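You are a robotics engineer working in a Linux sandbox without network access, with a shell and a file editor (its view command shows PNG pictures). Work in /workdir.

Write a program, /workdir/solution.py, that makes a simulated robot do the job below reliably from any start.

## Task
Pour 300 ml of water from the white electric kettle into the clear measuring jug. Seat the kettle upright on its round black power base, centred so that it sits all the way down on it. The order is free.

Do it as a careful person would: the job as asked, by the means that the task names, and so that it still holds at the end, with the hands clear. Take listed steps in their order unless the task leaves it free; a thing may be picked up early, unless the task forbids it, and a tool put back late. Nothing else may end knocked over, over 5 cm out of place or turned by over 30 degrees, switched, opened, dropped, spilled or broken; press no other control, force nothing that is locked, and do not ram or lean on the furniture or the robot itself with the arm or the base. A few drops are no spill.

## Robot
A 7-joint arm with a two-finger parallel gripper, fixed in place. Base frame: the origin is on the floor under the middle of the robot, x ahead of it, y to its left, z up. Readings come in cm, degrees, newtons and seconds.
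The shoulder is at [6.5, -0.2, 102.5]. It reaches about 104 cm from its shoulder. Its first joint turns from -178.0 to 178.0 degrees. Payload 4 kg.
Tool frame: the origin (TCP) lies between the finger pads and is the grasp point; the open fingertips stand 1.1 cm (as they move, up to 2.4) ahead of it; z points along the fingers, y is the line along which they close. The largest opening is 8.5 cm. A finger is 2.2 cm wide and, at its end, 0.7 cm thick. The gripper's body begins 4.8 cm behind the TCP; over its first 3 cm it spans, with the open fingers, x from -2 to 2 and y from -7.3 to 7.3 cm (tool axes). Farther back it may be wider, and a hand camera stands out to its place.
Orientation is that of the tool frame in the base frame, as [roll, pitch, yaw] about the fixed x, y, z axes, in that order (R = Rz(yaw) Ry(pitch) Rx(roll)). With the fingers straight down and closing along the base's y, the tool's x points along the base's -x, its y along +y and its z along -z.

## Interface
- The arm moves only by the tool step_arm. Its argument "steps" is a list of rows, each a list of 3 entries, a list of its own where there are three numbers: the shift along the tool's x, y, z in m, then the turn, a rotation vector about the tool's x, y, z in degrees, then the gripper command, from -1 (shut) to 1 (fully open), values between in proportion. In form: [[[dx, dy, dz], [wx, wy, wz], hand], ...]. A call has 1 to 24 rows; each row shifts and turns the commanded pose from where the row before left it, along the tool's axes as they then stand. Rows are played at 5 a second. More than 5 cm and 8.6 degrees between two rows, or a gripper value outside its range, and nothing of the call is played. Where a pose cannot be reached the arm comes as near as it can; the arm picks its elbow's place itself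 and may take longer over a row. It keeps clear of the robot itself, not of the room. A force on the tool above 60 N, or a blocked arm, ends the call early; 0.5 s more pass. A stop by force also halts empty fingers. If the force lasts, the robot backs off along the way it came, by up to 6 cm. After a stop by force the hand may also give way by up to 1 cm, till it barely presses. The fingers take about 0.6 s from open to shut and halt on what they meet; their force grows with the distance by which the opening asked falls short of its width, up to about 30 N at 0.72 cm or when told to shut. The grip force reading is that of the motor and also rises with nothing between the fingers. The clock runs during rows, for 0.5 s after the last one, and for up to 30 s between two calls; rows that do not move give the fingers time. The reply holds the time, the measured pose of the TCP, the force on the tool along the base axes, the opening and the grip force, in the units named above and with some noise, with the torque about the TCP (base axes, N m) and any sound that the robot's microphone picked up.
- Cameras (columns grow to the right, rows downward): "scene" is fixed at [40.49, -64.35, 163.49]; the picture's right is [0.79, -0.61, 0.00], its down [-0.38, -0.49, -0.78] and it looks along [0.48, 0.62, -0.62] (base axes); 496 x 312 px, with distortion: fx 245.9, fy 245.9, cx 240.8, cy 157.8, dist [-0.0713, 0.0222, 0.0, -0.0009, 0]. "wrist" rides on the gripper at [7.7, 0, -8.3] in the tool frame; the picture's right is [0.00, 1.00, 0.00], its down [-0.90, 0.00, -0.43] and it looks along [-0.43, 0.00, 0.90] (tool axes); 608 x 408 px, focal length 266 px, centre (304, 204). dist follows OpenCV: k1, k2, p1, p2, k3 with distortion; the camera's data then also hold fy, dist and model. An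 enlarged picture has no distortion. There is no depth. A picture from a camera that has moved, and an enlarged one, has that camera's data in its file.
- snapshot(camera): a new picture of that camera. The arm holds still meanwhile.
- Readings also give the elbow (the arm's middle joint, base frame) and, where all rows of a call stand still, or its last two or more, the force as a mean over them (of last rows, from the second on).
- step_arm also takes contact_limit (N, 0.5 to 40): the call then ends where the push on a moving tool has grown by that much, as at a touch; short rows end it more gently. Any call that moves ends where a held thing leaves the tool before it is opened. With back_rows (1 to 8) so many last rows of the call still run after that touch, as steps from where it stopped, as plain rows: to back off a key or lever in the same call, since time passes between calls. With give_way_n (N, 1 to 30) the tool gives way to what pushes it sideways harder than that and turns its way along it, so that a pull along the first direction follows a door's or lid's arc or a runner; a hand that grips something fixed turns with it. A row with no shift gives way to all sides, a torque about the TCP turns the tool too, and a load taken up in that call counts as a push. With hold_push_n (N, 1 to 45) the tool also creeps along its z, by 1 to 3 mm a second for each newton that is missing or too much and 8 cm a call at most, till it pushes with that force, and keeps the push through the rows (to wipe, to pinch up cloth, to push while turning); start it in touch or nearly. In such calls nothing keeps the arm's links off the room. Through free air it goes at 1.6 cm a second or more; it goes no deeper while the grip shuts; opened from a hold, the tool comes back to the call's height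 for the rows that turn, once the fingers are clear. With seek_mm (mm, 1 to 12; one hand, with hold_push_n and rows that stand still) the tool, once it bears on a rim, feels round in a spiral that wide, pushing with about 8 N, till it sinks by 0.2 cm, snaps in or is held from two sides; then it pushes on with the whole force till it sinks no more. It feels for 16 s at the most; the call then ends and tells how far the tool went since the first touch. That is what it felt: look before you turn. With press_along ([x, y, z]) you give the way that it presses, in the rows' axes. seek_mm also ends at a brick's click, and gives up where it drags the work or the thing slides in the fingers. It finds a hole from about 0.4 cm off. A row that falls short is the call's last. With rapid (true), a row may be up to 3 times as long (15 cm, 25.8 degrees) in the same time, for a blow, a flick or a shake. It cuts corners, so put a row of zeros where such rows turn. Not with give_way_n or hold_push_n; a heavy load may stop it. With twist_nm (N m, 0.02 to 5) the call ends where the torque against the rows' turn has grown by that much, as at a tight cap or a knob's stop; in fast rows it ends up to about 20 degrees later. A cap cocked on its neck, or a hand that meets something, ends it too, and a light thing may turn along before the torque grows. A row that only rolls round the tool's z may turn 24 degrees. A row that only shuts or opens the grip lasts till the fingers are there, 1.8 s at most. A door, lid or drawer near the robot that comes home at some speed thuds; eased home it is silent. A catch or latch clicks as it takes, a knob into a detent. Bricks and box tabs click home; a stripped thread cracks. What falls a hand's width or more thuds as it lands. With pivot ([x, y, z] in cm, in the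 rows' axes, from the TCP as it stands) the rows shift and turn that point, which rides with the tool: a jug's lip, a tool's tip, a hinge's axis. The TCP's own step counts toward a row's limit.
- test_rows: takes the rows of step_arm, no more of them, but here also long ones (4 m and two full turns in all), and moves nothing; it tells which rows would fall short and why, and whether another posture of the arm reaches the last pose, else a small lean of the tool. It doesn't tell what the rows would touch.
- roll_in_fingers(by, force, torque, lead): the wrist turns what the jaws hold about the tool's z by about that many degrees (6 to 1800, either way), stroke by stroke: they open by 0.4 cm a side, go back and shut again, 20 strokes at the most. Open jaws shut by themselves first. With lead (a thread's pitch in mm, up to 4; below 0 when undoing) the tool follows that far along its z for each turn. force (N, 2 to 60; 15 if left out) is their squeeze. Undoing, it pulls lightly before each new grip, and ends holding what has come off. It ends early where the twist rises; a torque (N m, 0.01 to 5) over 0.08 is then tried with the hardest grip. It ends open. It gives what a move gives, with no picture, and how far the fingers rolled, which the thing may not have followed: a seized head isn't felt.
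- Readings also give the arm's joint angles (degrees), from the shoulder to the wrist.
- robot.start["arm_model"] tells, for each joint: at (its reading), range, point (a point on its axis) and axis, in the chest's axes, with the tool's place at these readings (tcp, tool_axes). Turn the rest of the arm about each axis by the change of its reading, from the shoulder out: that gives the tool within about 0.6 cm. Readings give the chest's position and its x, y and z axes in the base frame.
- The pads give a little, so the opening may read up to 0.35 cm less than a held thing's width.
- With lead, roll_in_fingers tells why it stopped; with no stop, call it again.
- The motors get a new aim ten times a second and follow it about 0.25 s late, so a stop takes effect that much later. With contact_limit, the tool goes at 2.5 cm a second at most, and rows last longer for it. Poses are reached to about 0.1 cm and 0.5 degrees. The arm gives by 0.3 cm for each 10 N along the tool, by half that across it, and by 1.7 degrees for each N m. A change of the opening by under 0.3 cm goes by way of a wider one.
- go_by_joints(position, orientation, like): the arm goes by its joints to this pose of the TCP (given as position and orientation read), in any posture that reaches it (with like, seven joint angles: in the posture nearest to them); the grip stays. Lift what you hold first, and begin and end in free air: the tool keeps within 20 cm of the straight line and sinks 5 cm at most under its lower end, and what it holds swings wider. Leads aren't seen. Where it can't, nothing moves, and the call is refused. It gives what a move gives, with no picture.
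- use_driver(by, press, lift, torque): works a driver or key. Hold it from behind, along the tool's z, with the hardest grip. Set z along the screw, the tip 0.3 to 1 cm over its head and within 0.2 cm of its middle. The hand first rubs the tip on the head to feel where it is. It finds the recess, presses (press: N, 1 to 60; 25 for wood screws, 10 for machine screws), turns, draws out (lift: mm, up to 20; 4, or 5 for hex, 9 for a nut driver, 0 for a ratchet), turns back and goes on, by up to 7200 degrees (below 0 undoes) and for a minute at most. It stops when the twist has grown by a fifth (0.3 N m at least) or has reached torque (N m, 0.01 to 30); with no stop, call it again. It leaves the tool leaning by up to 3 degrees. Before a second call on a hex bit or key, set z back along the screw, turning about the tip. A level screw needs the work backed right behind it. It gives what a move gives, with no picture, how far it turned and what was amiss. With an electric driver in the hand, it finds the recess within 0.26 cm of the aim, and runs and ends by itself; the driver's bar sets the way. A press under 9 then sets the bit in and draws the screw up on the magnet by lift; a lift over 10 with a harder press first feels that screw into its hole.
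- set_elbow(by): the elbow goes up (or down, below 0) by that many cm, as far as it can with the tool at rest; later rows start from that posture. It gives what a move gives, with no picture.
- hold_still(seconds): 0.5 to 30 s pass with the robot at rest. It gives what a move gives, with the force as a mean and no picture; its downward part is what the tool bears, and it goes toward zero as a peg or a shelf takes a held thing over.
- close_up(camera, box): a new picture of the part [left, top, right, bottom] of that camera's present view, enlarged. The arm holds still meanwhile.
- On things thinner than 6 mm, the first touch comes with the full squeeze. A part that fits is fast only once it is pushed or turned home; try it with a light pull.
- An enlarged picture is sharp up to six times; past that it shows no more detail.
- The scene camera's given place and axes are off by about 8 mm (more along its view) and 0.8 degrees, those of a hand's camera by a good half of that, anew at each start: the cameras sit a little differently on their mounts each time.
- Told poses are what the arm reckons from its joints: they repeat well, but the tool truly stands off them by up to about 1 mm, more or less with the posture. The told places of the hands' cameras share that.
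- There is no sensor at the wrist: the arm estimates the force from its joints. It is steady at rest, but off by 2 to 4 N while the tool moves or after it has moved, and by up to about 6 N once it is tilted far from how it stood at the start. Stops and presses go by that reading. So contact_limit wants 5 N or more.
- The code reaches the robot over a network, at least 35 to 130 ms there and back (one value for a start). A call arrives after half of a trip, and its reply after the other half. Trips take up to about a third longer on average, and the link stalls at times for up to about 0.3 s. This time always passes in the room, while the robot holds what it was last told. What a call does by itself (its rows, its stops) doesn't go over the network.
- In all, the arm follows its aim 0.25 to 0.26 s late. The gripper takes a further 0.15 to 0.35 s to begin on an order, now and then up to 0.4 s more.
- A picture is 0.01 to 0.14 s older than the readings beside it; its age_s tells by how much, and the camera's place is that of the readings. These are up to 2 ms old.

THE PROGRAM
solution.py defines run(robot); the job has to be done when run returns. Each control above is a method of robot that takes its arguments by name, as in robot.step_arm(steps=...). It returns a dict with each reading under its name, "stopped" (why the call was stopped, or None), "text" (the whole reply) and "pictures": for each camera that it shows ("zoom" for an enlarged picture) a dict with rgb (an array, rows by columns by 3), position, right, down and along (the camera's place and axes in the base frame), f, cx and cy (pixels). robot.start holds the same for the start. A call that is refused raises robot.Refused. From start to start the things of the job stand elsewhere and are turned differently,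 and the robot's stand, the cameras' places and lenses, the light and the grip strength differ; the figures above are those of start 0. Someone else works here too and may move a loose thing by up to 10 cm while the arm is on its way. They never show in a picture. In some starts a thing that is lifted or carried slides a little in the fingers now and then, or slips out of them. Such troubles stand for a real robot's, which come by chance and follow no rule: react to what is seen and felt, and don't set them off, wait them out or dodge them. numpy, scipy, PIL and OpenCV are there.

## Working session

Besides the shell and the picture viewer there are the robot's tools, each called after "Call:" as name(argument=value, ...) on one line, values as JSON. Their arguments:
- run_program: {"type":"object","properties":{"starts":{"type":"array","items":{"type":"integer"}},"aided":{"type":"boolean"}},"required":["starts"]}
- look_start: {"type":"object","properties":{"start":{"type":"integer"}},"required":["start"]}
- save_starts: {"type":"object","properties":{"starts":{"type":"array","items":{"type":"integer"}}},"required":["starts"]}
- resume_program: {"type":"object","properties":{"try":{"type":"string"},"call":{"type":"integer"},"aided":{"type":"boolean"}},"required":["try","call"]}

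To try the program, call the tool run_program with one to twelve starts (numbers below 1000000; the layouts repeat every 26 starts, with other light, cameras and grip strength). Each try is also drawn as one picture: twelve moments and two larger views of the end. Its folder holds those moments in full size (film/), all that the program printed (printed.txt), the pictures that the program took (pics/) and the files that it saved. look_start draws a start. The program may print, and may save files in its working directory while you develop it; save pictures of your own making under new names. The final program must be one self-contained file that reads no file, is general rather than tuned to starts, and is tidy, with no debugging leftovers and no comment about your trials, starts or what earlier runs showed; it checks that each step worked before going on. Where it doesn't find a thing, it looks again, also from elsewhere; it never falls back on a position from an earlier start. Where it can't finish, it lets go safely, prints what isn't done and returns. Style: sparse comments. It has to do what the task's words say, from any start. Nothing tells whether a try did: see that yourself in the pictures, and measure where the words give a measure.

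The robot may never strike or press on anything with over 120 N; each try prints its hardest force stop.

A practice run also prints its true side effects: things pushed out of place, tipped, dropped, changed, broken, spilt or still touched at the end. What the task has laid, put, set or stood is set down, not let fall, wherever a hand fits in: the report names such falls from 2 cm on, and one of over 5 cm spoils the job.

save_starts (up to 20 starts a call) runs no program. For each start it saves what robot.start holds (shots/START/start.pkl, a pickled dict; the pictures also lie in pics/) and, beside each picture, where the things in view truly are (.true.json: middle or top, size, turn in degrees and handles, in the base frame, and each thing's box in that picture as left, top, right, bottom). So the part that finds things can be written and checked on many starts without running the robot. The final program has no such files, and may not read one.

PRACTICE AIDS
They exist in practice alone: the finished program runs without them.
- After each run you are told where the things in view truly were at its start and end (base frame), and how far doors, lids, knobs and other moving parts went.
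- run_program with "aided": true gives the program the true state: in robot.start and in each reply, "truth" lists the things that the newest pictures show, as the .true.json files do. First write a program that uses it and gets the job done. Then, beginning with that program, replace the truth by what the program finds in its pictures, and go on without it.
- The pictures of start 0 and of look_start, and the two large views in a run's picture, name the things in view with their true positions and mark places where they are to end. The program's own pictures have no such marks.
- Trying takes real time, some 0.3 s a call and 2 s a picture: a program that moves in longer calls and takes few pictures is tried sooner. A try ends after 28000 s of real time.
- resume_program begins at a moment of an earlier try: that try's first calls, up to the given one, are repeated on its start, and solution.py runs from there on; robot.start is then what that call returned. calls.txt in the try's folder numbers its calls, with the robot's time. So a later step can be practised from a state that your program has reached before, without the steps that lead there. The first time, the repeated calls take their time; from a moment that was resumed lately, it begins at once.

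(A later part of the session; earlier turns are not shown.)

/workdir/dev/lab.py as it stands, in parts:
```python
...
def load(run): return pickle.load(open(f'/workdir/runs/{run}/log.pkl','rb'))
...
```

View /workdir/pics/m.png

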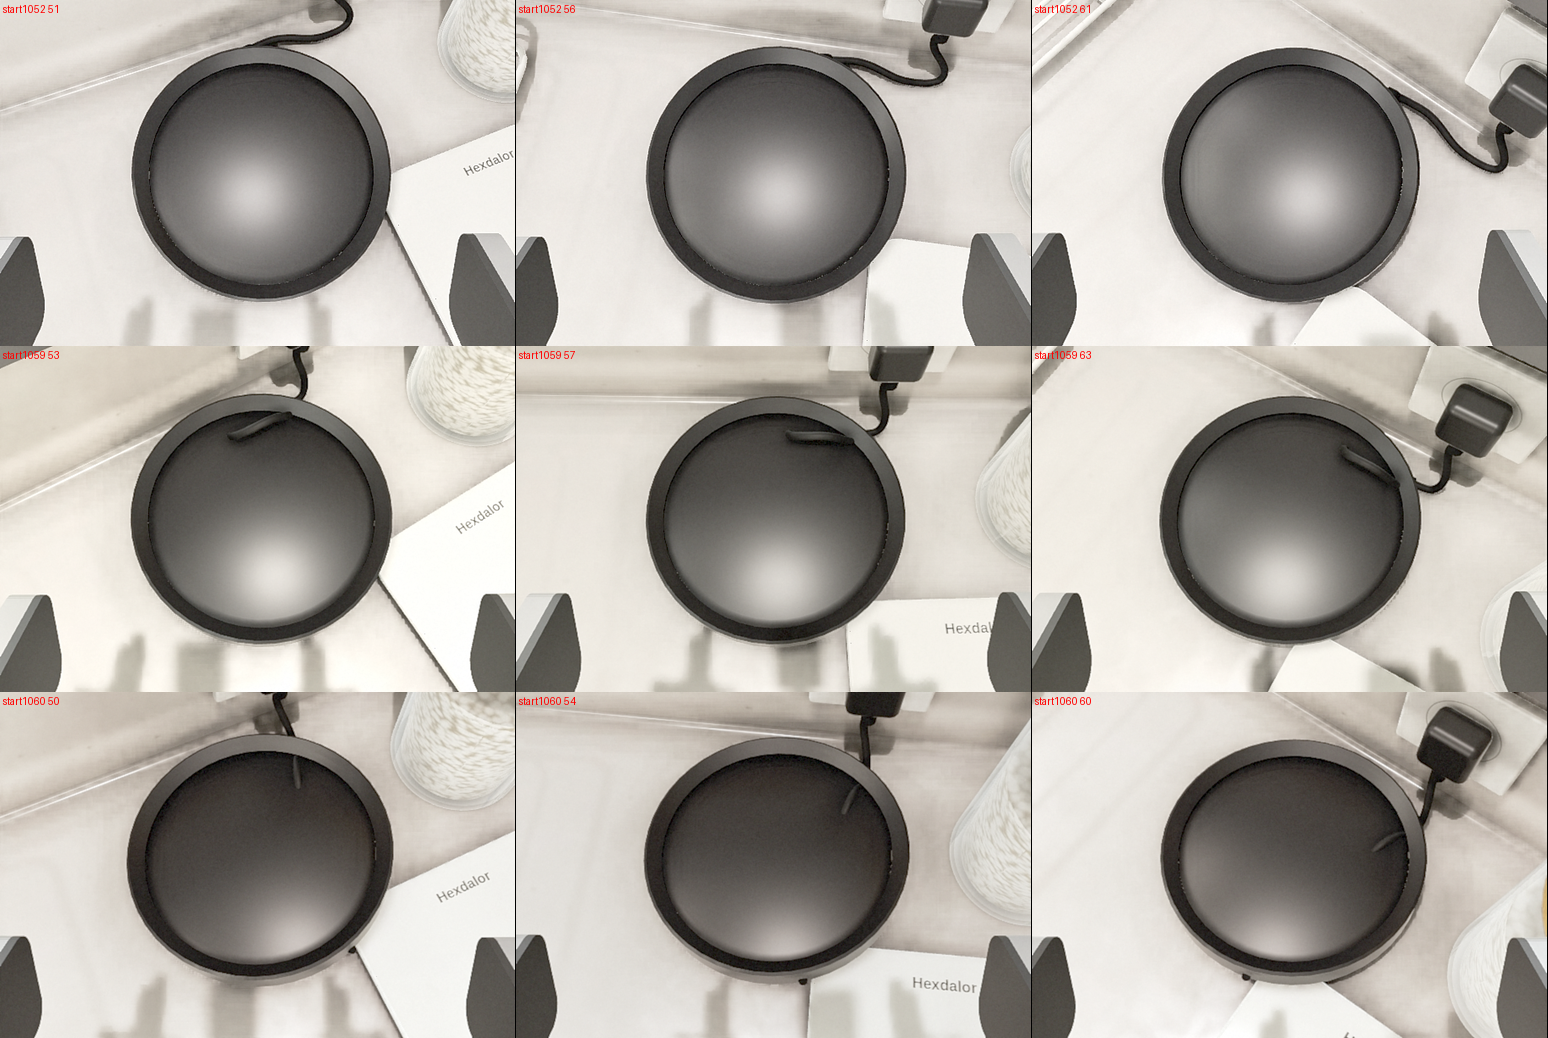

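View /workdir/runs/048_start1060/film.png

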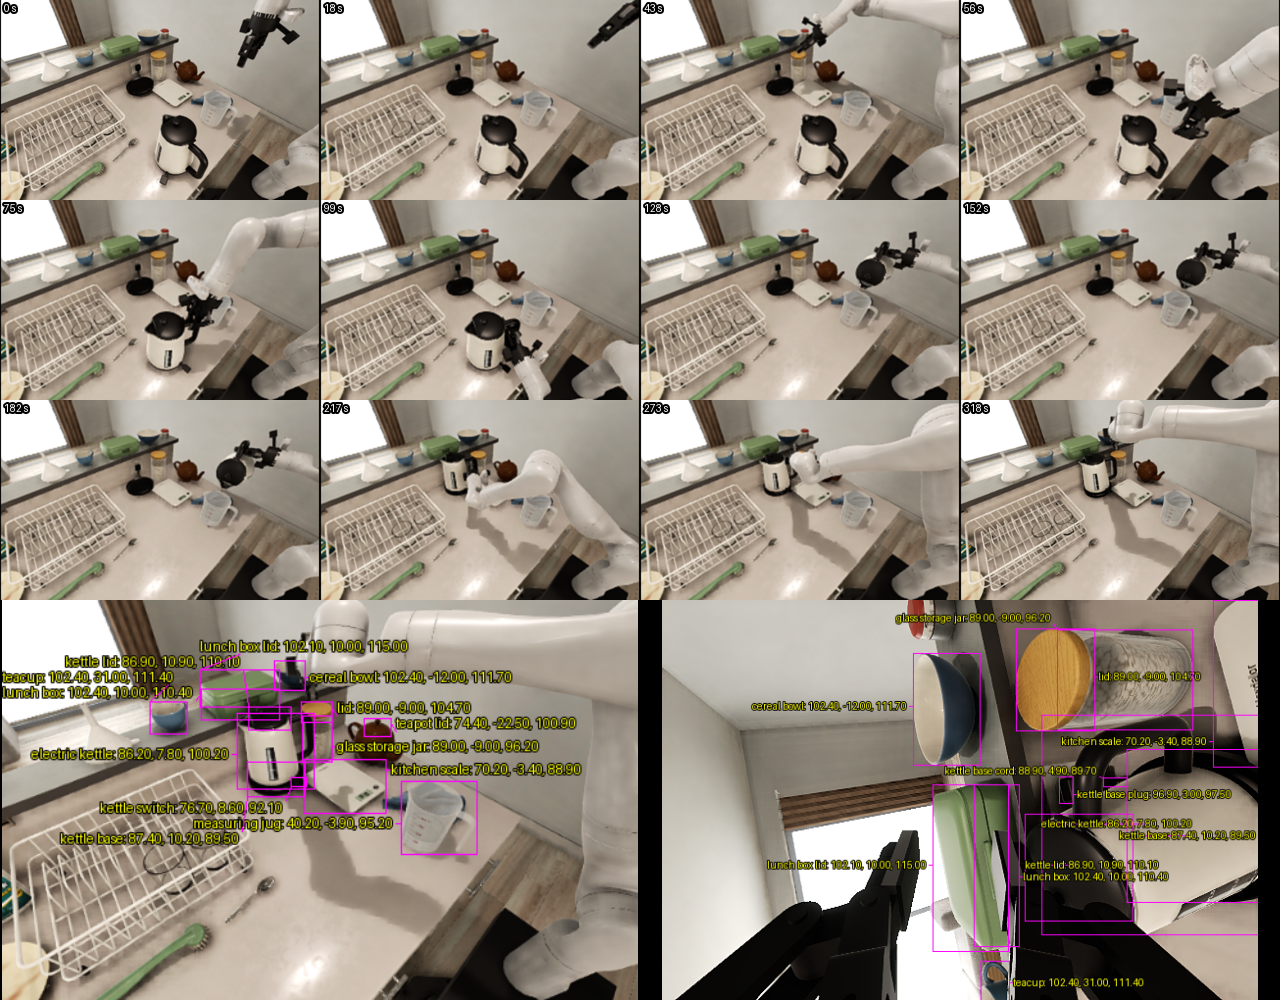

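```bash
cd /workdir; ls shots | tr '\n' ' '; python3 - <<'E'
import json,glob
for s in (12,19,20,0,1,2):
    for f in glob.glob(f'/workdir/shots/{s}/pics/*scene.true.json'):
        T=json.load(open(f))
        T=T if isinstance(T,list) else T.get('things',T)
        for t in T:
            n=str(t.get('name'))
            if any(k in n for k in ('base','scale','kettle','cord','plug','lead')): print(s,{k:v for k,v in t.items() if k!='box'})
E
```

```text
0 1 10 11 12 13 14 15 16 17 18 19 2 20 21 22 23 24 25 26 27 28 29 3 30 31 32 33 34 35 36 37 38 39 4 5 6 7 8 9 12 {'name': 'electric kettle', 'centre': [41.2, 44.7, 97.8], 'size': [21.9, 15.6, 19.6], 'yaw': 12.0, 'tilt': 0, 'foot_top_z': [88.0, 107.6], 'handles': [[50.3, 46.7, 99.3]]}
12 {'name': 'kettle base', 'top': [90.2, 13.2, 91.0], 'size': [2.0, 2.0], 'yaw': -83.0}
12 {'name': 'kettle lid', 'centre': [38.4, 44.1, 107.9], 'handles': [[36.9, 43.7, 110.2]], 'moves': 'turns', 'axis': [-0.22, 0.98, 0.0], 'pivot': [44.1, 45.3, 107.9], 'now': -0.0, 'shut_open': [0.0, 82.0]}
12 {'name': 'kettle switch', 'centre': [45.6, 35.8, 90.2], 'handles': [[46.0, 35.4, 90.6]], 'moves': 'turns', 'axis': [0.74, 0.67, 0.0], 'pivot': [43.0, 38.7, 90.2], 'now': -0.0, 'shut_open': [0.0, 14.0]}
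19 {'name': 'electric kettle', 'centre': [34.4, 22.3, 97.8], 'size': [21.9, 15.6, 19.6], 'yaw': -90.0, 'tilt': 0, 'foot_top_z': [88.0, 107.6], 'handles': [[34.3, 13.0, 99.3]]}
19 {'name': 'kettle base', 'top': [82.7, 0.8, 90.0], 'size': [2.0, 2.0], 'yaw': -114.0}
19 {'name': 'kitchen scale tare button', 'centre': [57.5, -18.6, 89.9], 'handles': [[57.5, -18.6, 90.1]], 'moves': 'slides', 'axis': [0.0, 0.0, -1.0], 'now': -0.0, 'shut_open': [0.0, 0.2]}
19 {'name': 'kettle lid', 'centre': [34.5, 25.1, 107.9], 'handles': [[34.4, 26.8, 110.2]], 'moves': 'turns', 'axis': [1.0, -0.01, 0.0], 'pivot': [34.4, 19.3, 107.9], 'now': -0.0, 'shut_open': [0.0, 82.0]}
20 {'name': 'electric kettle', 'centre': [37.0, 25.9, 97.8], 'size': [21.9, 15.6, 19.6], 'yaw': 175.0, 'tilt': 0, 'foot_top_z': [88.0, 107.6], 'handles': [[27.7, 26.7, 99.3]]}
20 {'name': 'kettle base', 'top': [87.1, 8.5, 90.6], 'size': [2.0, 2.0], 'yaw': 125.0}
20 {'name': 'kettle lid', 'centre': [39.8, 25.6, 107.9], 'handles': [[41.4, 25.5, 110.2]], 'moves': 'turns', 'axis': [-0.09, -1.0, 0.0], 'pivot': [34.0, 26.1, 107.9], 'now': -0.0, 'shut_open': [0.0, 82.0]}
20 {'name': 'kitchen scale tare button', 'centre': [61.6, -9.0, 89.9], 'handles': [[61.6, -9.0, 90.1]], 'moves': 'slides', 'axis': [0.0, 0.0, -1.0], 'now': -0.0, 'shut_open': [0.0, 0.2]}
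0 {'name': 'electric kettle', 'centre': [36.1, 23.8, 97.8], 'size': [21.9, 15.6, 19.6], 'yaw': 27.0, 'tilt': 0, 'foot_top_z': [88.0, 107.6], 'handles': [[44.5, 28.0, 99.3]]}
0 {'name': 'kettle base', 'top': [84.4, 7.7, 89.7], 'size': [2.0, 2.0], 'yaw': -79.0}
0 {'name': 'kettle lid', 'centre': [33.6, 22.6, 107.9], 'handles': [[32.1, 21.8, 110.2]], 'moves': 'turns', 'axis': [-0.45, 0.89, 0.0], 'pivot': [38.8, 25.1, 107.9], 'now': -0.0, 'shut_open': [0.0, 82.0]}
0 {'name': 'kettle switch', 'centre': [42.6, 16.2, 90.2], 'handles': [[43.0, 16.0, 90.6]], 'moves': 'turns', 'axis': [0.55, 0.83, 0.0], 'pivot': [39.3, 18.4, 90.2], 'now': -0.0, 'shut_open': [0.0, 14.0]}
1 {'name': 'electric kettle', 'centre': [30.7, 28.4, 97.8], 'size': [21.9, 15.6, 19.6], 'yaw': 118.0, 'tilt': 0, 'foot_top_z': [88.0, 107.6], 'handles': [[26.2, 36.6, 99.3]]}
1 {'name': 'kettle base', 'top': [68.8, 21.4, 89.7], 'size': [2.0, 2.0], 'yaw': -84.0}
1 {'name': 'kettle lid', 'centre': [32.0, 25.9, 107.9], 'handles': [[32.8, 24.5, 110.2]], 'moves': 'turns', 'axis': [-0.88, -0.48, 0.0], 'pivot': [29.3, 31.0, 107.9], 'now': -0.0, 'shut_open': [0.0, 82.0]}
1 {'name': 'kettle switch', 'centre': [38.0, 35.1, 90.2], 'handles': [[38.3, 35.5, 90.6]], 'moves': 'turns', 'axis': [-0.85, 0.52, 0.0], 'pivot': [36.0, 31.7, 90.2], 'now': -0.0, 'shut_open': [0.0, 14.0]}
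2 {'name': 'electric kettle', 'centre': [34.3, 33.0, 97.8], 'size': [21.9, 15.6, 19.6], 'yaw': 15.0, 'tilt': 0, 'foot_top_z': [88.0, 107.6], 'handles': [[43.4, 35.5, 99.3]]}
2 {'name': 'kettle base', 'top': [81.8, 17.2, 89.7], 'size': [2.0, 2.0], 'yaw': -92.0}
2 {'name': 'kettle lid', 'centre': [31.6, 32.3, 107.9], 'handles': [[30.1, 31.9, 110.2]], 'moves': 'turns', 'axis': [-0.26, 0.97, 0.0], 'pivot': [37.2, 33.8, 107.9], 'now': -0.0, 'shut_open': [0.0, 82.0]}
2 {'name': 'kettle switch', 'centre': [39.2, 24.3, 90.2], 'handles': [[39.5, 24.0, 90.6]], 'moves': 'turns', 'axis': [0.71, 0.71, 0.0], 'pivot': [36.4, 27.1, 90.2], 'now': -0.0, 'shut_open': [0.0, 14.0]}
2 {'name': 'kitchen scale tare button', 'centre': [57.9, -8.0, 89.9], 'handles': [[57.9, -8.0, 90.1]], 'moves': 'slides', 'axis': [0.0, 0.0, -1.0], 'now': -0.0, 'shut_open': [0.0, 0.2]}
```

```bash
cd /workdir/dev; for f in e9 e10 e11 e12 e14 e15 e18; do echo "#### $f"; cat $f.py; done; cat mk.sh dbg.py e13.py
```

```text
#### e9
CONF=((35,12,1.0),(35,12,1.7),(25,12.5,2.0),(42,11.5,1.3),(25,12.5,1.0))
def run(robot):
    A=Arm(robot)
    def K():
        A.reply=robot.hold_still(seconds=0.6); return kpose(A.reply)
    A.travel(pose([40,8,136],tool_axes(5,52)))
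    home=K()
    if home is None: robot.snapshot(camera='wrist'); home=K()
    first=True
    for dip,gz,deep in CONF:
        T=K(); c=T[:3,3]; yaw=bearing(T[:3,0]); b=bearing(c-[6,0,0])
        if T[2,2]<0.99: return
        s=1 if abs(wrap(yaw+90-b))<90 else -1
        g=pose(c+12.55*level_dir(yaw)+gz*UP,tool_axes(yaw+90*s,dip)); g=shifted(g,deep*g[:3,2])
        if first: A.travel(shifted(g,-8*g[:3,2]+10*UP)); first=False
        A.grip=0.0
        A.follow([shifted(g,-7*g[:3,2])]); ok=A.follow([g],cm=1.5,contact_limit=8)
        T1=K(); print('==',dip,gz,deep,ok,np.round((A.aim-g)[:3,3],1),'moved',dpose(T,T1))
        A.fingers(0); T1=K(); H0=np.linalg.inv(A.measured())@T1; print(' shut',A.reply['width'],A.reply['grasp_force'],dpose(T,T1))
        def say(t):
            H=np.linalg.inv(A.measured())@K(); print(' ',t,A.reply['width'],A.reply['mean force'][2],dpose(H0,H,(12.5,0,gz))); return H
        def bad(H): return np.abs(turn_of((np.linalg.inv(H0)@H)[:3,:3])[[0,2]]).max()>18
        g=A.aim; A.follow([shifted(g,7*UP)],cm=0.8); H=say('up')
        if not bad(H):
            for i in range(2): A.follow([shifted(T,6*UP)@np.linalg.inv(H)],cm=1,degrees=3); H=say('level')
        if not bad(H):
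            tilted=shifted(T,14*UP)@pose([0,0,0],turn([0,-50,0]))
            A.follow([shifted(T,12*UP)@np.linalg.inv(H),tilted@np.linalg.inv(H0)],cm=2,degrees=4); say('tilt')
            A.follow([shifted(T,12*UP)@np.linalg.inv(H),shifted(home,4*UP)@np.linalg.inv(H)],cm=2,degrees=4); H=say('back')
        A.follow([shifted(home,1.5*UP)@np.linalg.inv(H)],cm=1,degrees=3); H=say('hover')
        A.follow([shifted(home,-0.1*UP)@np.linalg.inv(H)],cm=0.4,degrees=3); say('down')
        A.fingers(max(4.3,A.reply['width']+1)); T2=K(); A.follow([shifted(A.aim,-8*A.aim[:3,2])],cm=1.5); T3=K()
        print('  release',dpose(home,T2,(0,0,0)),'| away',dpose(T2,T3,(0,0,0)))
#### e10
CONF=((9.2,11.3,0.9,0),(9.2,11.3,1.8,0),(9.2,11.3,1.3,8))
def run(robot):
    A=Arm(robot); log=[]
    def K():
        A.reply=robot.hold_still(seconds=0.6); return kpose(A.reply)
    def shot(tag,cams=('wrist',)):
        for c in cams:
            r=robot.snapshot(camera=c); log.append((tag,r['pictures'][c],A.reply['position'],A.reply['orientation'],A.reply['joint angles'],r['truth'],A.reply['width']))
    A.fingers(0); print('grip',A.reply['grasp_force']); A.fingers(8.5)
    c,yaw=kettle_truth(A.reply); b=bearing(c-[6,0,0])
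    A.travel(pose(c+42*UP-3*level_dir(b),tool_axes(b,62))); shot('k')
    home=K(); first=True
    try:
      for gu,gz,deep,dip in CONF:
        T=K(); c=T[:3,3]; yaw=bearing(T[:3,0]); b=bearing(c-[6,0,0])
        if T[2,2]<0.99: return
        s=1 if abs(wrap(yaw+90-b))<90 else -1
        z=s*np.array([0,np.cos(np.radians(dip)),0])-np.sin(np.radians(dip))*UP; x=np.array([1.,0,0])
        g=T@pose(np.array([gu,0,gz])+deep*z,np.c_[x,np.cross(z,x),z])
        if first: print(A.travel(shifted(g,-9*g[:3,2]+22*UP))); first=False
        A.grip=0.2
        A.follow([shifted(g,-9*g[:3,2])]); shot('pre',('wrist','scene')); ok=A.follow([g],cm=1.5,contact_limit=8)
        T1=K(); print('==',gu,gz,deep,dip,ok,'moved',dpose(T,T1),A.reply['joint angles'])
        A.fingers(8.5); T1=K(); H0=np.linalg.inv(A.measured())@T1; print(' open',A.reply['width'],A.reply['grasp_force'],dpose(T,T1))
        def say(t):
            H=np.linalg.inv(A.measured())@K(); print(' ',t,A.reply['width'],A.reply['mean force'][2],dpose(H0,H,(10,0,17))); return H
        def bad(H): return np.abs(turn_of((np.linalg.inv(H0)@H)[:3,:3])[[0,2]]).max()>18
        g=A.aim; A.follow([shifted(g,7*UP)],cm=0.8); H=say('up')
        if not bad(H):
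            A.follow([shifted(T,6*UP)@np.linalg.inv(H)],cm=1,degrees=3); H=say('level'); shot('level',('wrist','scene'))
        if not bad(H):
            tilted=shifted(T,18*UP)@pose([0,0,0],turn([0,-64,0]))
            A.follow([shifted(T,16*UP)@np.linalg.inv(H),tilted@np.linalg.inv(H0)],cm=2,degrees=4); say('tilt')
            A.follow([shifted(T,16*UP)@np.linalg.inv(H),shifted(home,4*UP)@np.linalg.inv(H)],cm=2,degrees=4); H=say('back')
        A.follow([shifted(home,1.5*UP)@np.linalg.inv(H)],cm=1,degrees=3); H=say('hover')
        A.follow([shifted(home,-0.5*UP)@np.linalg.inv(H)],cm=0.4,degrees=3); say('down')
        A.fingers(5); A.follow([K()@np.linalg.inv(H0)],cm=1,degrees=3); T2=K(); A.follow([shifted(A.aim,-9*A.aim[:3,2])],cm=1.5); T3=K()
        print('  release',dpose(home,T2,(0,0,0)),'| away',dpose(T2,T3,(0,0,0)))
    finally: pickle.dump(log,open('log.pkl','wb'))
#### e11
def run(robot):
    A=Arm(robot); log=[('start',p,A.reply['position'],A.reply['orientation'],A.reply['joint angles'],A.reply['truth'],8.5) for p in robot.start['pictures'].values()]
    def shot(tag,target=None,rad=0):
        r=robot.snapshot(camera='wrist'); p=r['pictures']['wrist']
        log.append((tag,p,A.reply['position'],A.reply['orientation'],A.reply['joint angles'],r['truth'],A.reply['width']))
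    S=A.kin.shoulder*[1,1,0]
    try:
        for b,r,z,dip in [(b,25,133,64) for b in (55,35,15,-5,-25,-45)]+[(b,38,133,42) for b in (-35,-15,5,25,45)]:
            ok=A.travel(pose(S+r*level_dir(float(b))+z*UP,tool_axes(b,dip)),1); shot('s%d_%d'%(dip,b))
        print(ok,A.reply['t'],A.reply['joint angles'])
    finally:
        pickle.dump(log,open('log.pkl','wb'))
#### e12

def run(robot):
    J=Job(robot); A=J.arm; log=[]; TR={}
    def rec(tag,r):
        for p in r['pictures'].values(): log.append((tag,p,A.reply['position'],A.reply['orientation'],A.reply['joint angles'],r.get('truth'),A.reply['width']))
        return r
    snap,close=robot.snapshot,robot.close_up; tag=['start']; rec('start',robot.start)
    class R:
        def __getattr__(s,k): return getattr(robot,k)
        def snapshot(s,**k): return rec(tag[0],snap(**k))
        def close_up(s,**k): return rec(tag[0],close(**k))
    J.robot=R()
    def K():
        r=robot.hold_still(seconds=0.5); A.reply=r; T=kpose(r)
        if T is None: snap(camera='scene'); T=kpose(robot.hold_still(seconds=0.5))
        return T
    def err(t,E):
        T=K(); q=A.joints(); qa=A.kin.inverse(A.aim[None],1 if q[5]>0 else -1)
        print(t,dpose(E,T,(0,0,0)) if T is not None else None,'m%d/%d'%(A.kin.margin(q[None])[0],A.kin.margin(qa)[0]),A.reply['t'])
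    try:
        tag[0]='survey'; sh=J.survey(); J.align_scene_camera(); P=J.planner
        seat=apply(J.base,[0,0,1.7])
        o=[(P.grab(J.kettle,s),P.pour(J.jug,s),P.seat(seat,s),s) for s in (1,-1)]
        g,p,s,side=min(o,key=lambda x:x[0][0]+x[1][0]+x[2][0])
        print('side',side,'turn',g[1],'costs %.0f %.0f %.0f'%(g[0],p[0],s[0]))
        if g[1]:
            tag[0]='turn'; E=J.kettle@standing([0,0,0],g[1]); J.turn_kettle(g[1],g[2]); err('turned',E); err(' seen',J.kettle)
            if K()[2,2]<.99: return
        tag[0]='hook'; J.hook_kettle(side); err('lifted',shifted(J.kettle,4*UP)); tag[0]='held'; J.look()
        A.follow([J.hold(shifted(J.kettle,(CARRY-COUNTER)*UP))],cm=2.5)
        yaw=p[1]; A.swing(J.hold(shifted(pouring(J.jug,yaw,0),2*UP))); A.raise_elbow()
        eye=np.array(robot.start['pictures']['scene']['position'])
        off=P.aside(pouring(J.jug,yaw,60),side,J.jug,eye); print('aside',off)
        def tilt(a,b): A.follow([J.hold(pouring(J.jug,yaw,t),t) for t in np.linspace(a,b,int(abs(b-a)/3)+2)[1:]],cm=3)
        tilt(0,56); now=56
        for t in (56,68,73,77,80,82):
            if t>56:
                tilt(now,t); robot.hold_still(seconds=2.5)
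                if t==77: err('pour',pouring(J.jug,yaw,t))
                now=t-12; tilt(t,now)
            if off.any(): A.follow([shifted(A.aim,off)],cm=2.5)
            tag[0]='t%d'%t; J.zoom(7.5)
            if off.any(): A.follow([shifted(A.aim,-off)],cm=2.5)
        tilt(now,0); tag[0]='wide'; J.zoom(18)
        v=P.view(seat,side,30,CARRY,s[1])[1]; A.swing(J.hold(v)); A.raise_elbow(); tag[0]='base'; J.look()
        way=seating(seat,s[1],A.kin.shoulder); A.swing(J.hold(way[0])); A.follow([J.hold(k) for k in way[1:3]],cm=1.5); err('over',way[2]); tag[0]='over'; J.look()
        A.follow([J.hold(shifted(way[3],-.6*UP))],cm=.4); err('down',way[3])
        A.fingers(5); J.kettle=way[3]; h=hooking(J.kettle,side); A.follow([h[3],h[2]],cm=1.2,degrees=3); tag[0]='seated'; J.look(); err('seated',way[3])
        A.follow(h[1::-1]); J.look(); tag[0]='jug'; b=bearing(J.jug-A.kin.shoulder)
        for d,z,dip in ((0,34,75),(9,30,50)):
            A.travel(pose(J.jug+z*UP-d*level_dir(b),tool_axes(b,dip)),1); w=J.look(); J.robot.close_up(camera='wrist',box=w.box(J.jug+np.r_[ring(7,-1)[:,0],ring(7,15)[:,0]]))
    finally:
        pickle.dump(log,open('log.pkl','wb')); pickle.dump({k:getattr(J,k) for k in ('wrist_mount','scene_mount','jug','base','side')},open('job.pkl','wb'))
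#### e14

def run(robot):
    st=dict(robot.start); st.update({k:v for k,v in pickle.load(open('/workdir/shots/13/start.pkl','rb')).items() if k not in st})
    class R:
        start=st
        def __getattr__(s,k): return getattr(robot,k)
    A=Arm(R()); A.grip=-1.0
    def K():
        robot.snapshot(camera='scene'); r=robot.hold_still(seconds=.5); return kpose(r),r
    K0,_=K(); T0=A.aim; rel=np.linalg.inv(K0)@T0; print(rel[:3,3])
    for name,sh,ang,lift in (('pull',[7,0,0],0,0),('push',[0,0,0],0,0),('side',[0,7,0],0,0),('back',[0,0,0],0,0),('pull+',[7,0,0],0,.3),('push+',[0,0,0],0,.3),('pullturn',[7,0,0],-40,0),('pushturn',[0,0,0],0,0)):
        G=K0@standing(np.array(sh,float),ang); cur=A.aim@np.linalg.inv(rel)
        ok=A.attempt([shifted(k@rel,lift*UP) for k in between(cur,G,12)],settle=1); f=A.reply['force']; k,r=K()
        print(name,ok,dpose(G,k,(0,0,0)),f,r['width'])
#### e15

def note(*a,**k): pass
def run(robot):
    J=Job(robot); A=J.arm; b=np.array(things(robot.start)['kettle base']['top']); out=[]
    a0=bearing(b-A.kin.shoulder)
    def see(tag):
        f=robot.hold_still(seconds=.5)['mean force']; r=robot.snapshot(camera='wrist'); t=things(r); k=t['kettle base']; out.append(r['pictures']['wrist'])
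        print(tag,np.round(A.aim[:3,3],1),np.round(f),k['top'],k['yaw'],k.get('tilt'))
    D=level_dir(120 if b[1]>10 else 90 if b[1]>5 else 130)
    ax=tool_axes(a0,55); spot=b+4*D
    A.fingers(0)
    A.travel(pose(spot+16*UP-8*level_dir(a0),ax),1)
    A.follow([pose(spot+5*UP,ax)],cm=2)
    A.attempt([pose(spot-1.5*UP,ax)],cm=.3,contact_limit=7); A.attempt([A.aim],settle=6,hold_push_n=9,press_along=(-UP@A.aim[:3,:3]).tolist()); A.aim=A.measured(); see('touch')
    for i in range(3):
        A.attempt([shifted(A.aim,1.9*D)],cm=.3,hold_push_n=9,press_along=(-UP@A.aim[:3,:3]).tolist()); A.aim=A.measured(); see('drag')
    A.follow([shifted(A.aim,4*UP),pose(spot+16*UP-8*level_dir(a0),ax)],cm=2); robot.hold_still(seconds=3); see('end')
    pickle.dump(out,open('z.pkl','wb'))
#### e18

def fj(self, views):
    others = [(apply(self.kettle, [3, 0, 0]), 13), (self.base[:3, 3], 10), (self.arm.kin.shoulder, 22)]
    posts = tall_things(views, others); jt=jug_truth(self.robot.start)[0]
    for place in jug_places(views, [self.kettle[:3, 3], self.base[:3, 3]]):
        planner = Planner(self.arm.kin, posts, place)
        if self.arm.travel(planner.view_jug(place), 1):
            view = self.zoom(self.look(), place, 7.5, 15)
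            jug, score = search(view, jug_outline, pose(place), 1.2)
            note('cand', len(CUR['log'])-1, np.linalg.norm(place-jt), score, *place[:2])
    self.jug=jt; self.planner=Planner(self.arm.kin, posts, jt)
Job.find_jug=fj
def _run(robot):
    J=Job(robot); J.survey()
    J.arm.fingers(3.5); J.go(hooking(shifted(J.kettle,5*UP),24)[0] if J.planner.entry([J.kettle])[0][0]<20 else hooking(standing([45,25,93],-90),24)[0],-1)
    note('there',np.round(J.arm.joints())); J.arm.travel(pose([21,20,133],tool_axes(55,69)),1); note('back',np.round(J.arm.joints()))
#!/bin/sh
cd /workdir/dev; cat p0_head.py p1_kin.py p2_arm.py p3_view.py p4_fit.py p5_things.py p6_tall.py p7_plan.py p8_job.py "$@" > ../solution.py; python3 -m py_compile ../solution.py

import pickle, time
def things(d):
    out={}
    for t in d['truth']: out.setdefault(t['name'],{}).update(t)
    return out
def kettle_truth(d):
    k=things(d)['electric kettle']
    c=np.array(k['centre'])-3.15*level_dir(k['yaw']); c[2]=k['foot_top_z'][0]
    return c,k['yaw']
def jug_truth(d):
    k=things(d)['measuring jug']
    c=np.array(k['centre'])-1.4*level_dir(k['yaw']); c[2]=88
    return c,k['yaw']
def rep(A,tag,sec=0.5):
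    r=A.robot.hold_still(seconds=sec); A.reply=r
    k=things(r).get('electric kettle',{}) if 'truth' in r else {}
    print(tag,r['t'],'F',r['mean force'][2],'w',r['width'],r['grasp_force'],'K',k.get('centre'),k.get('yaw'),k.get('tilt'))
    return r
KPTS={('electric kettle','centre'):[3.15,0,9.8],('electric kettle','handles'):[12.51,0.0,11.3],('kettle lid','centre'):[.34,0.0,19.9],('kettle lid','handles'):[-1.28,0,22.2],('kettle lid','pivot'):[6.16,0,19.9],
 ('kettle switch','centre'):[5.58,-9.64,2.2],('kettle switch','handles'):[5.84,-10.07,2.6],('kettle switch','pivot'):[3.63,-6.26,2.2]}
def kpose(d):
    t=things(d); a=[];b=[]
    for (n,f),p in KPTS.items():
        if n in t and f in t[n]: a.append(p); b.append(np.ravel(t[n][f]))
    if len(a)<4: return None
    a=np.array(a);b=np.array(b); u=a-a.mean(0); v=b-b.mean(0)
    if 'kettle lid' in t: u=np.r_[u,[[0,8,0]]]; v=np.r_[v,[8*np.array(t['kettle lid']['axis'])]]
    R=Rotation.align_vectors(v,u)[0].as_matrix()
    return pose(b.mean(0)-R@a.mean(0),R)
def dpose(T0,T1,at=(12.5,0,11.6)):
    D=np.linalg.inv(T0)@T1
    return 'r %d %d %d'%tuple(np.round(turn_of(D[:3,:3])))+' s %.1f %.1f %.1f'%tuple(apply(D,at)-at)

AFTER=None; NOTES=[]; CUR={}
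def note(tag,*v,E=None):
    s=tag+' '+' '.join('%.2f'%x if isinstance(x,(float,np.floating)) else str(x) for x in v)
    if E is not None and CUR.get('truth'):
        T=kpose({'truth':CUR['truth']})
        if T is not None: s+=' | '+dpose(T,E,(0,0,0))
    NOTES.append('%.0f #%d %s'%(CUR.get('t',0),len(CUR['log']),s))
_run=run
def run(robot):
    log=CUR['log']=[]; last={'r':robot.start}; jobs=[]
    def rec(tag,r):
        a=last['r']; CUR['truth']=r.get('truth')
        for p in r['pictures'].values(): log.append((tag,p,a['position'],a['orientation'],a['joint angles'],r.get('truth'),a['width']))
        return r
    def who():
        import sys; f=sys._getframe(2); n=[]
        while f and len(n)<4: n.append(f.f_code.co_name); f=f.f_back
        return '/'.join(x for x in n[1:] if x not in('work','run'))
    rec('start',robot.start)
    class R:
        def __getattr__(s,k):
            f=getattr(robot,k)
            if k not in('step_arm','go_by_joints','set_elbow','hold_still'): return f
            def g(**kw):
                try: r=f(**kw)
                except robot.Refused as e: note('REFUSED',k,str(e)[:200],np.round(kw.get('like',0)),np.round(last['r']['joint angles'])); raise
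                last['r']=r; CUR['t']=r['t']
                if r['stopped'] or 'out of reach' in r['text']: note('STOP',k,str(r['stopped'])[:50],np.round(r['position']),np.round(r['joint angles']),np.round(r['force']),[l for l in r['text'].split('\n') if 'out of reach' in l])
                if k=='go_by_joints': note('joints',np.round(kw['like']),np.round(r['joint angles']))
                import re
                for l in r['text'].split('\n'):
                    if re.search('sound|heard',l,re.I): note('SOUND',l[:100])
                return r
            return g
        def snapshot(s,**k): return rec(who(),robot.snapshot(**k))
        def close_up(s,**k): return rec('Z'+who(),robot.close_up(**k))
    init=Job.__init__
    def ini(self,r): init(self,r); jobs.append(self)
    Job.__init__=ini
    try:
        _run(R()); J=jobs[0]
        if AFTER: AFTER(J)
    finally:
        open('notes.txt','w').write('\n'.join(NOTES)+'\n')
        pickle.dump(log,open('log.pkl','wb')); pickle.dump({k:getattr(jobs[0],k) for k in ('wrist_mount','scene_mount','jug','base','kettle')},open('job.pkl','wb'))
```

```bash
cd /workdir/runs; for d in 025_start12 026_start12 027_start12 028_start12 029_start12 032_start* 033_start* 034_start19 038_start* 039_start* 040_start12 040_start19 040_start20; do echo "## $d"; grep -E "seated|inspect|Done|Not done|drag|push|base" $d/printed.txt | cut -c1-170 | head -9; done
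```

```text
## 025_start12
## 026_start12
## 027_start12
## 028_start12
## 029_start12
## 032_start12
## 032_start19
## 032_start20
## 033_start12
drag [87.6 18.7 92.8] [-2. -2.  2.] [90.0, 13.5, 90.9] -85.0 9 [76.1, -2.7, 88.9]
drag [87.1 19.9 92.8] [-2. -1.  1.] [90.0, 13.4, 90.9] -85.0 9 [76.1, -2.7, 88.9]
drag [86.6 21.  92.7] [-0. -1. -0.] [89.7, 13.8, 90.9] -86.0 9 [76.1, -2.7, 88.9]
drag [86.2 22.  92.8] [-0. -4.  1.] [89.5, 14.5, 90.9] -86.0 9 [76.1, -2.7, 88.9]
## 033_start19
drag [80.   6.5 92.3] [-1.  0.  2.] [82.8, 0.8, 90.0] -115.0 3 [65.9, -12.8, 88.9]
drag [79.5  7.5 92.3] [-1.  0.  2.] [82.8, 0.8, 90.0] -115.0 3 [65.9, -12.8, 88.9]
drag [79.1  8.6 92.3] [ 1. -2.  4.] [82.5, 1.3, 90.0] -116.0 3 [65.9, -12.8, 88.9]
drag [78.5  9.7 92.4] [ 0. -2.  5.] [81.7, 2.3, 90.0] -118.0 3 [65.9, -12.8, 88.9]
## 033_start20
drag [84.5 14.2 92.8] [-1. -2. -0.] [87.2, 8.7, 90.6] 127.0 7 [70.2, -3.4, 88.9]
drag [84.  15.3 92.7] [-2. -1. -1.] [87.2, 8.7, 90.6] 128.0 7 [70.2, -3.4, 88.9]
drag [83.5 16.4 92.8] [ 0. -0.  2.] [87.3, 9.3, 90.4] 128.0 6 [70.2, -3.4, 88.9]
drag [83.  17.3 92.8] [ 0. -4.  2.] [87.0, 10.1, 90.4] 128.0 6 [70.2, -3.4, 88.9]
## 034_start19
push [84.4 -1.1 92.8] [-1.  1.  2.] [82.8, 0.5, 90.0] -117.0 3 [[90.7, -7.5, 90.4], [89.2, -0.5, 89.7], [88.3, -0.7, 90.8], [88.7, -6.4, 89.8]]
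push [85.3 -1.1 92.8] [-2.  0.  2.] [82.8, 0.5, 90.0] -117.0 3 [[90.8, -7.5, 90.4], [89.7, -0.9, 89.1], [88.3, -0.8, 90.8], [88.7, -6.4, 89.8]]
push [86.  -1.1 92.8] [-2.  1.  1.] [83.0, 0.4, 90.0] -118.0 3 [[90.8, -7.6, 90.4], [89.9, -1.0, 89.1], [88.4, -0.9, 90.8], [88.8, -6.6, 89.7]]
push [86.8 -1.1 92.8] [-2.  0.  2.] [83.8, 0.3, 90.0] -118.0 2 [[90.8, -7.7, 89.7], [90.6, -1.1, 89.1], [89.4, -0.7, 90.3], [89.1, -6.3, 90.0]]
push [87.5 -1.2 92.9] [-6.  1.  3.] [84.1, 0.2, 90.0] -118.0 2 [[91.0, -1.1, 89.1], [89.8, -0.8, 90.3], [89.4, -6.4, 89.9], [90.9, -7.7, 89.7]]
push [88.6 -1.2 93.6] [-2.  1.  7.] [84.0, 1.2, 89.9] -106.0 2 [[91.3, -6.7, 90.3], [91.2, 0.4, 89.0], [90.5, 0.6, 90.4], [90.9, -7.0, 94.4]]
## 038_start12
drag [-1. -1.  0.] [90.2, 13.2, 90.9] -84.0 10
drag [-1. -2. -0.] [90.1, 13.2, 90.9] -84.0 10
drag [-2. -1. -0.] [89.9, 13.7, 90.9] -86.0 9
## 038_start19
drag [-1.  1.  1.] [82.8, 0.7, 90.0] -115.0 3
drag [-1. -0.  1.] [82.8, 0.7, 90.0] -115.0 3
drag [-0.  0.  1.] [82.8, 0.7, 90.0] -115.0 3
## 038_start20
drag [-3. -2.  0.] [87.2, 8.6, 90.6] 126.0 7
drag [-2. -2.  1.] [87.6, 9.0, 90.4] 127.0 6
drag [-2. -0.  1.] [87.7, 9.3, 90.1] 127.0 4
## 039_start12
drag [87.6 17.7 92.8] [ 2. -4.  8.] [89.4, 14.1, 90.7] -87.0 8
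drag [86.6 19.2 92.6] [ 3. -5.  8.] [88.6, 15.4, 90.4] -90.0 6
drag [85.7 21.  92.5] [ 1. -5. 10.] [87.8, 16.7, 90.3] -93.0 5
## 039_start19
drag [79.1  5.  92.3] [ 2. -3.  9.] [81.9, 1.6, 90.0] -117.0 3
drag [77.9  6.3 92.3] [ 2. -4.  9.] [81.9, 1.6, 90.0] -117.0 3
drag [76.7  7.8 92.2] [ 3. -3.  9.] [81.3, 2.3, 90.0] -119.0 3
## 039_start20
drag [87.2 14.3 92.5] [-2. -1.  8.] [87.6, 10.3, 90.0] 129.0 3
drag [87.3 15.8 92.4] [-3. -3.  9.] [87.4, 11.7, 90.0] 126.0 3
drag [87.2 17.5 92.3] [-2. -6.  9.] [87.4, 12.7, 90.0] 124.0 3
## 040_start12
Done: the jug holds about 299 ml and the kettle is seated on its base.
## 040_start19
Not done: the kettle is not seated on its base.
## 040_start20
Done: the jug holds about 301 ml and the kettle is seated on its base.
```

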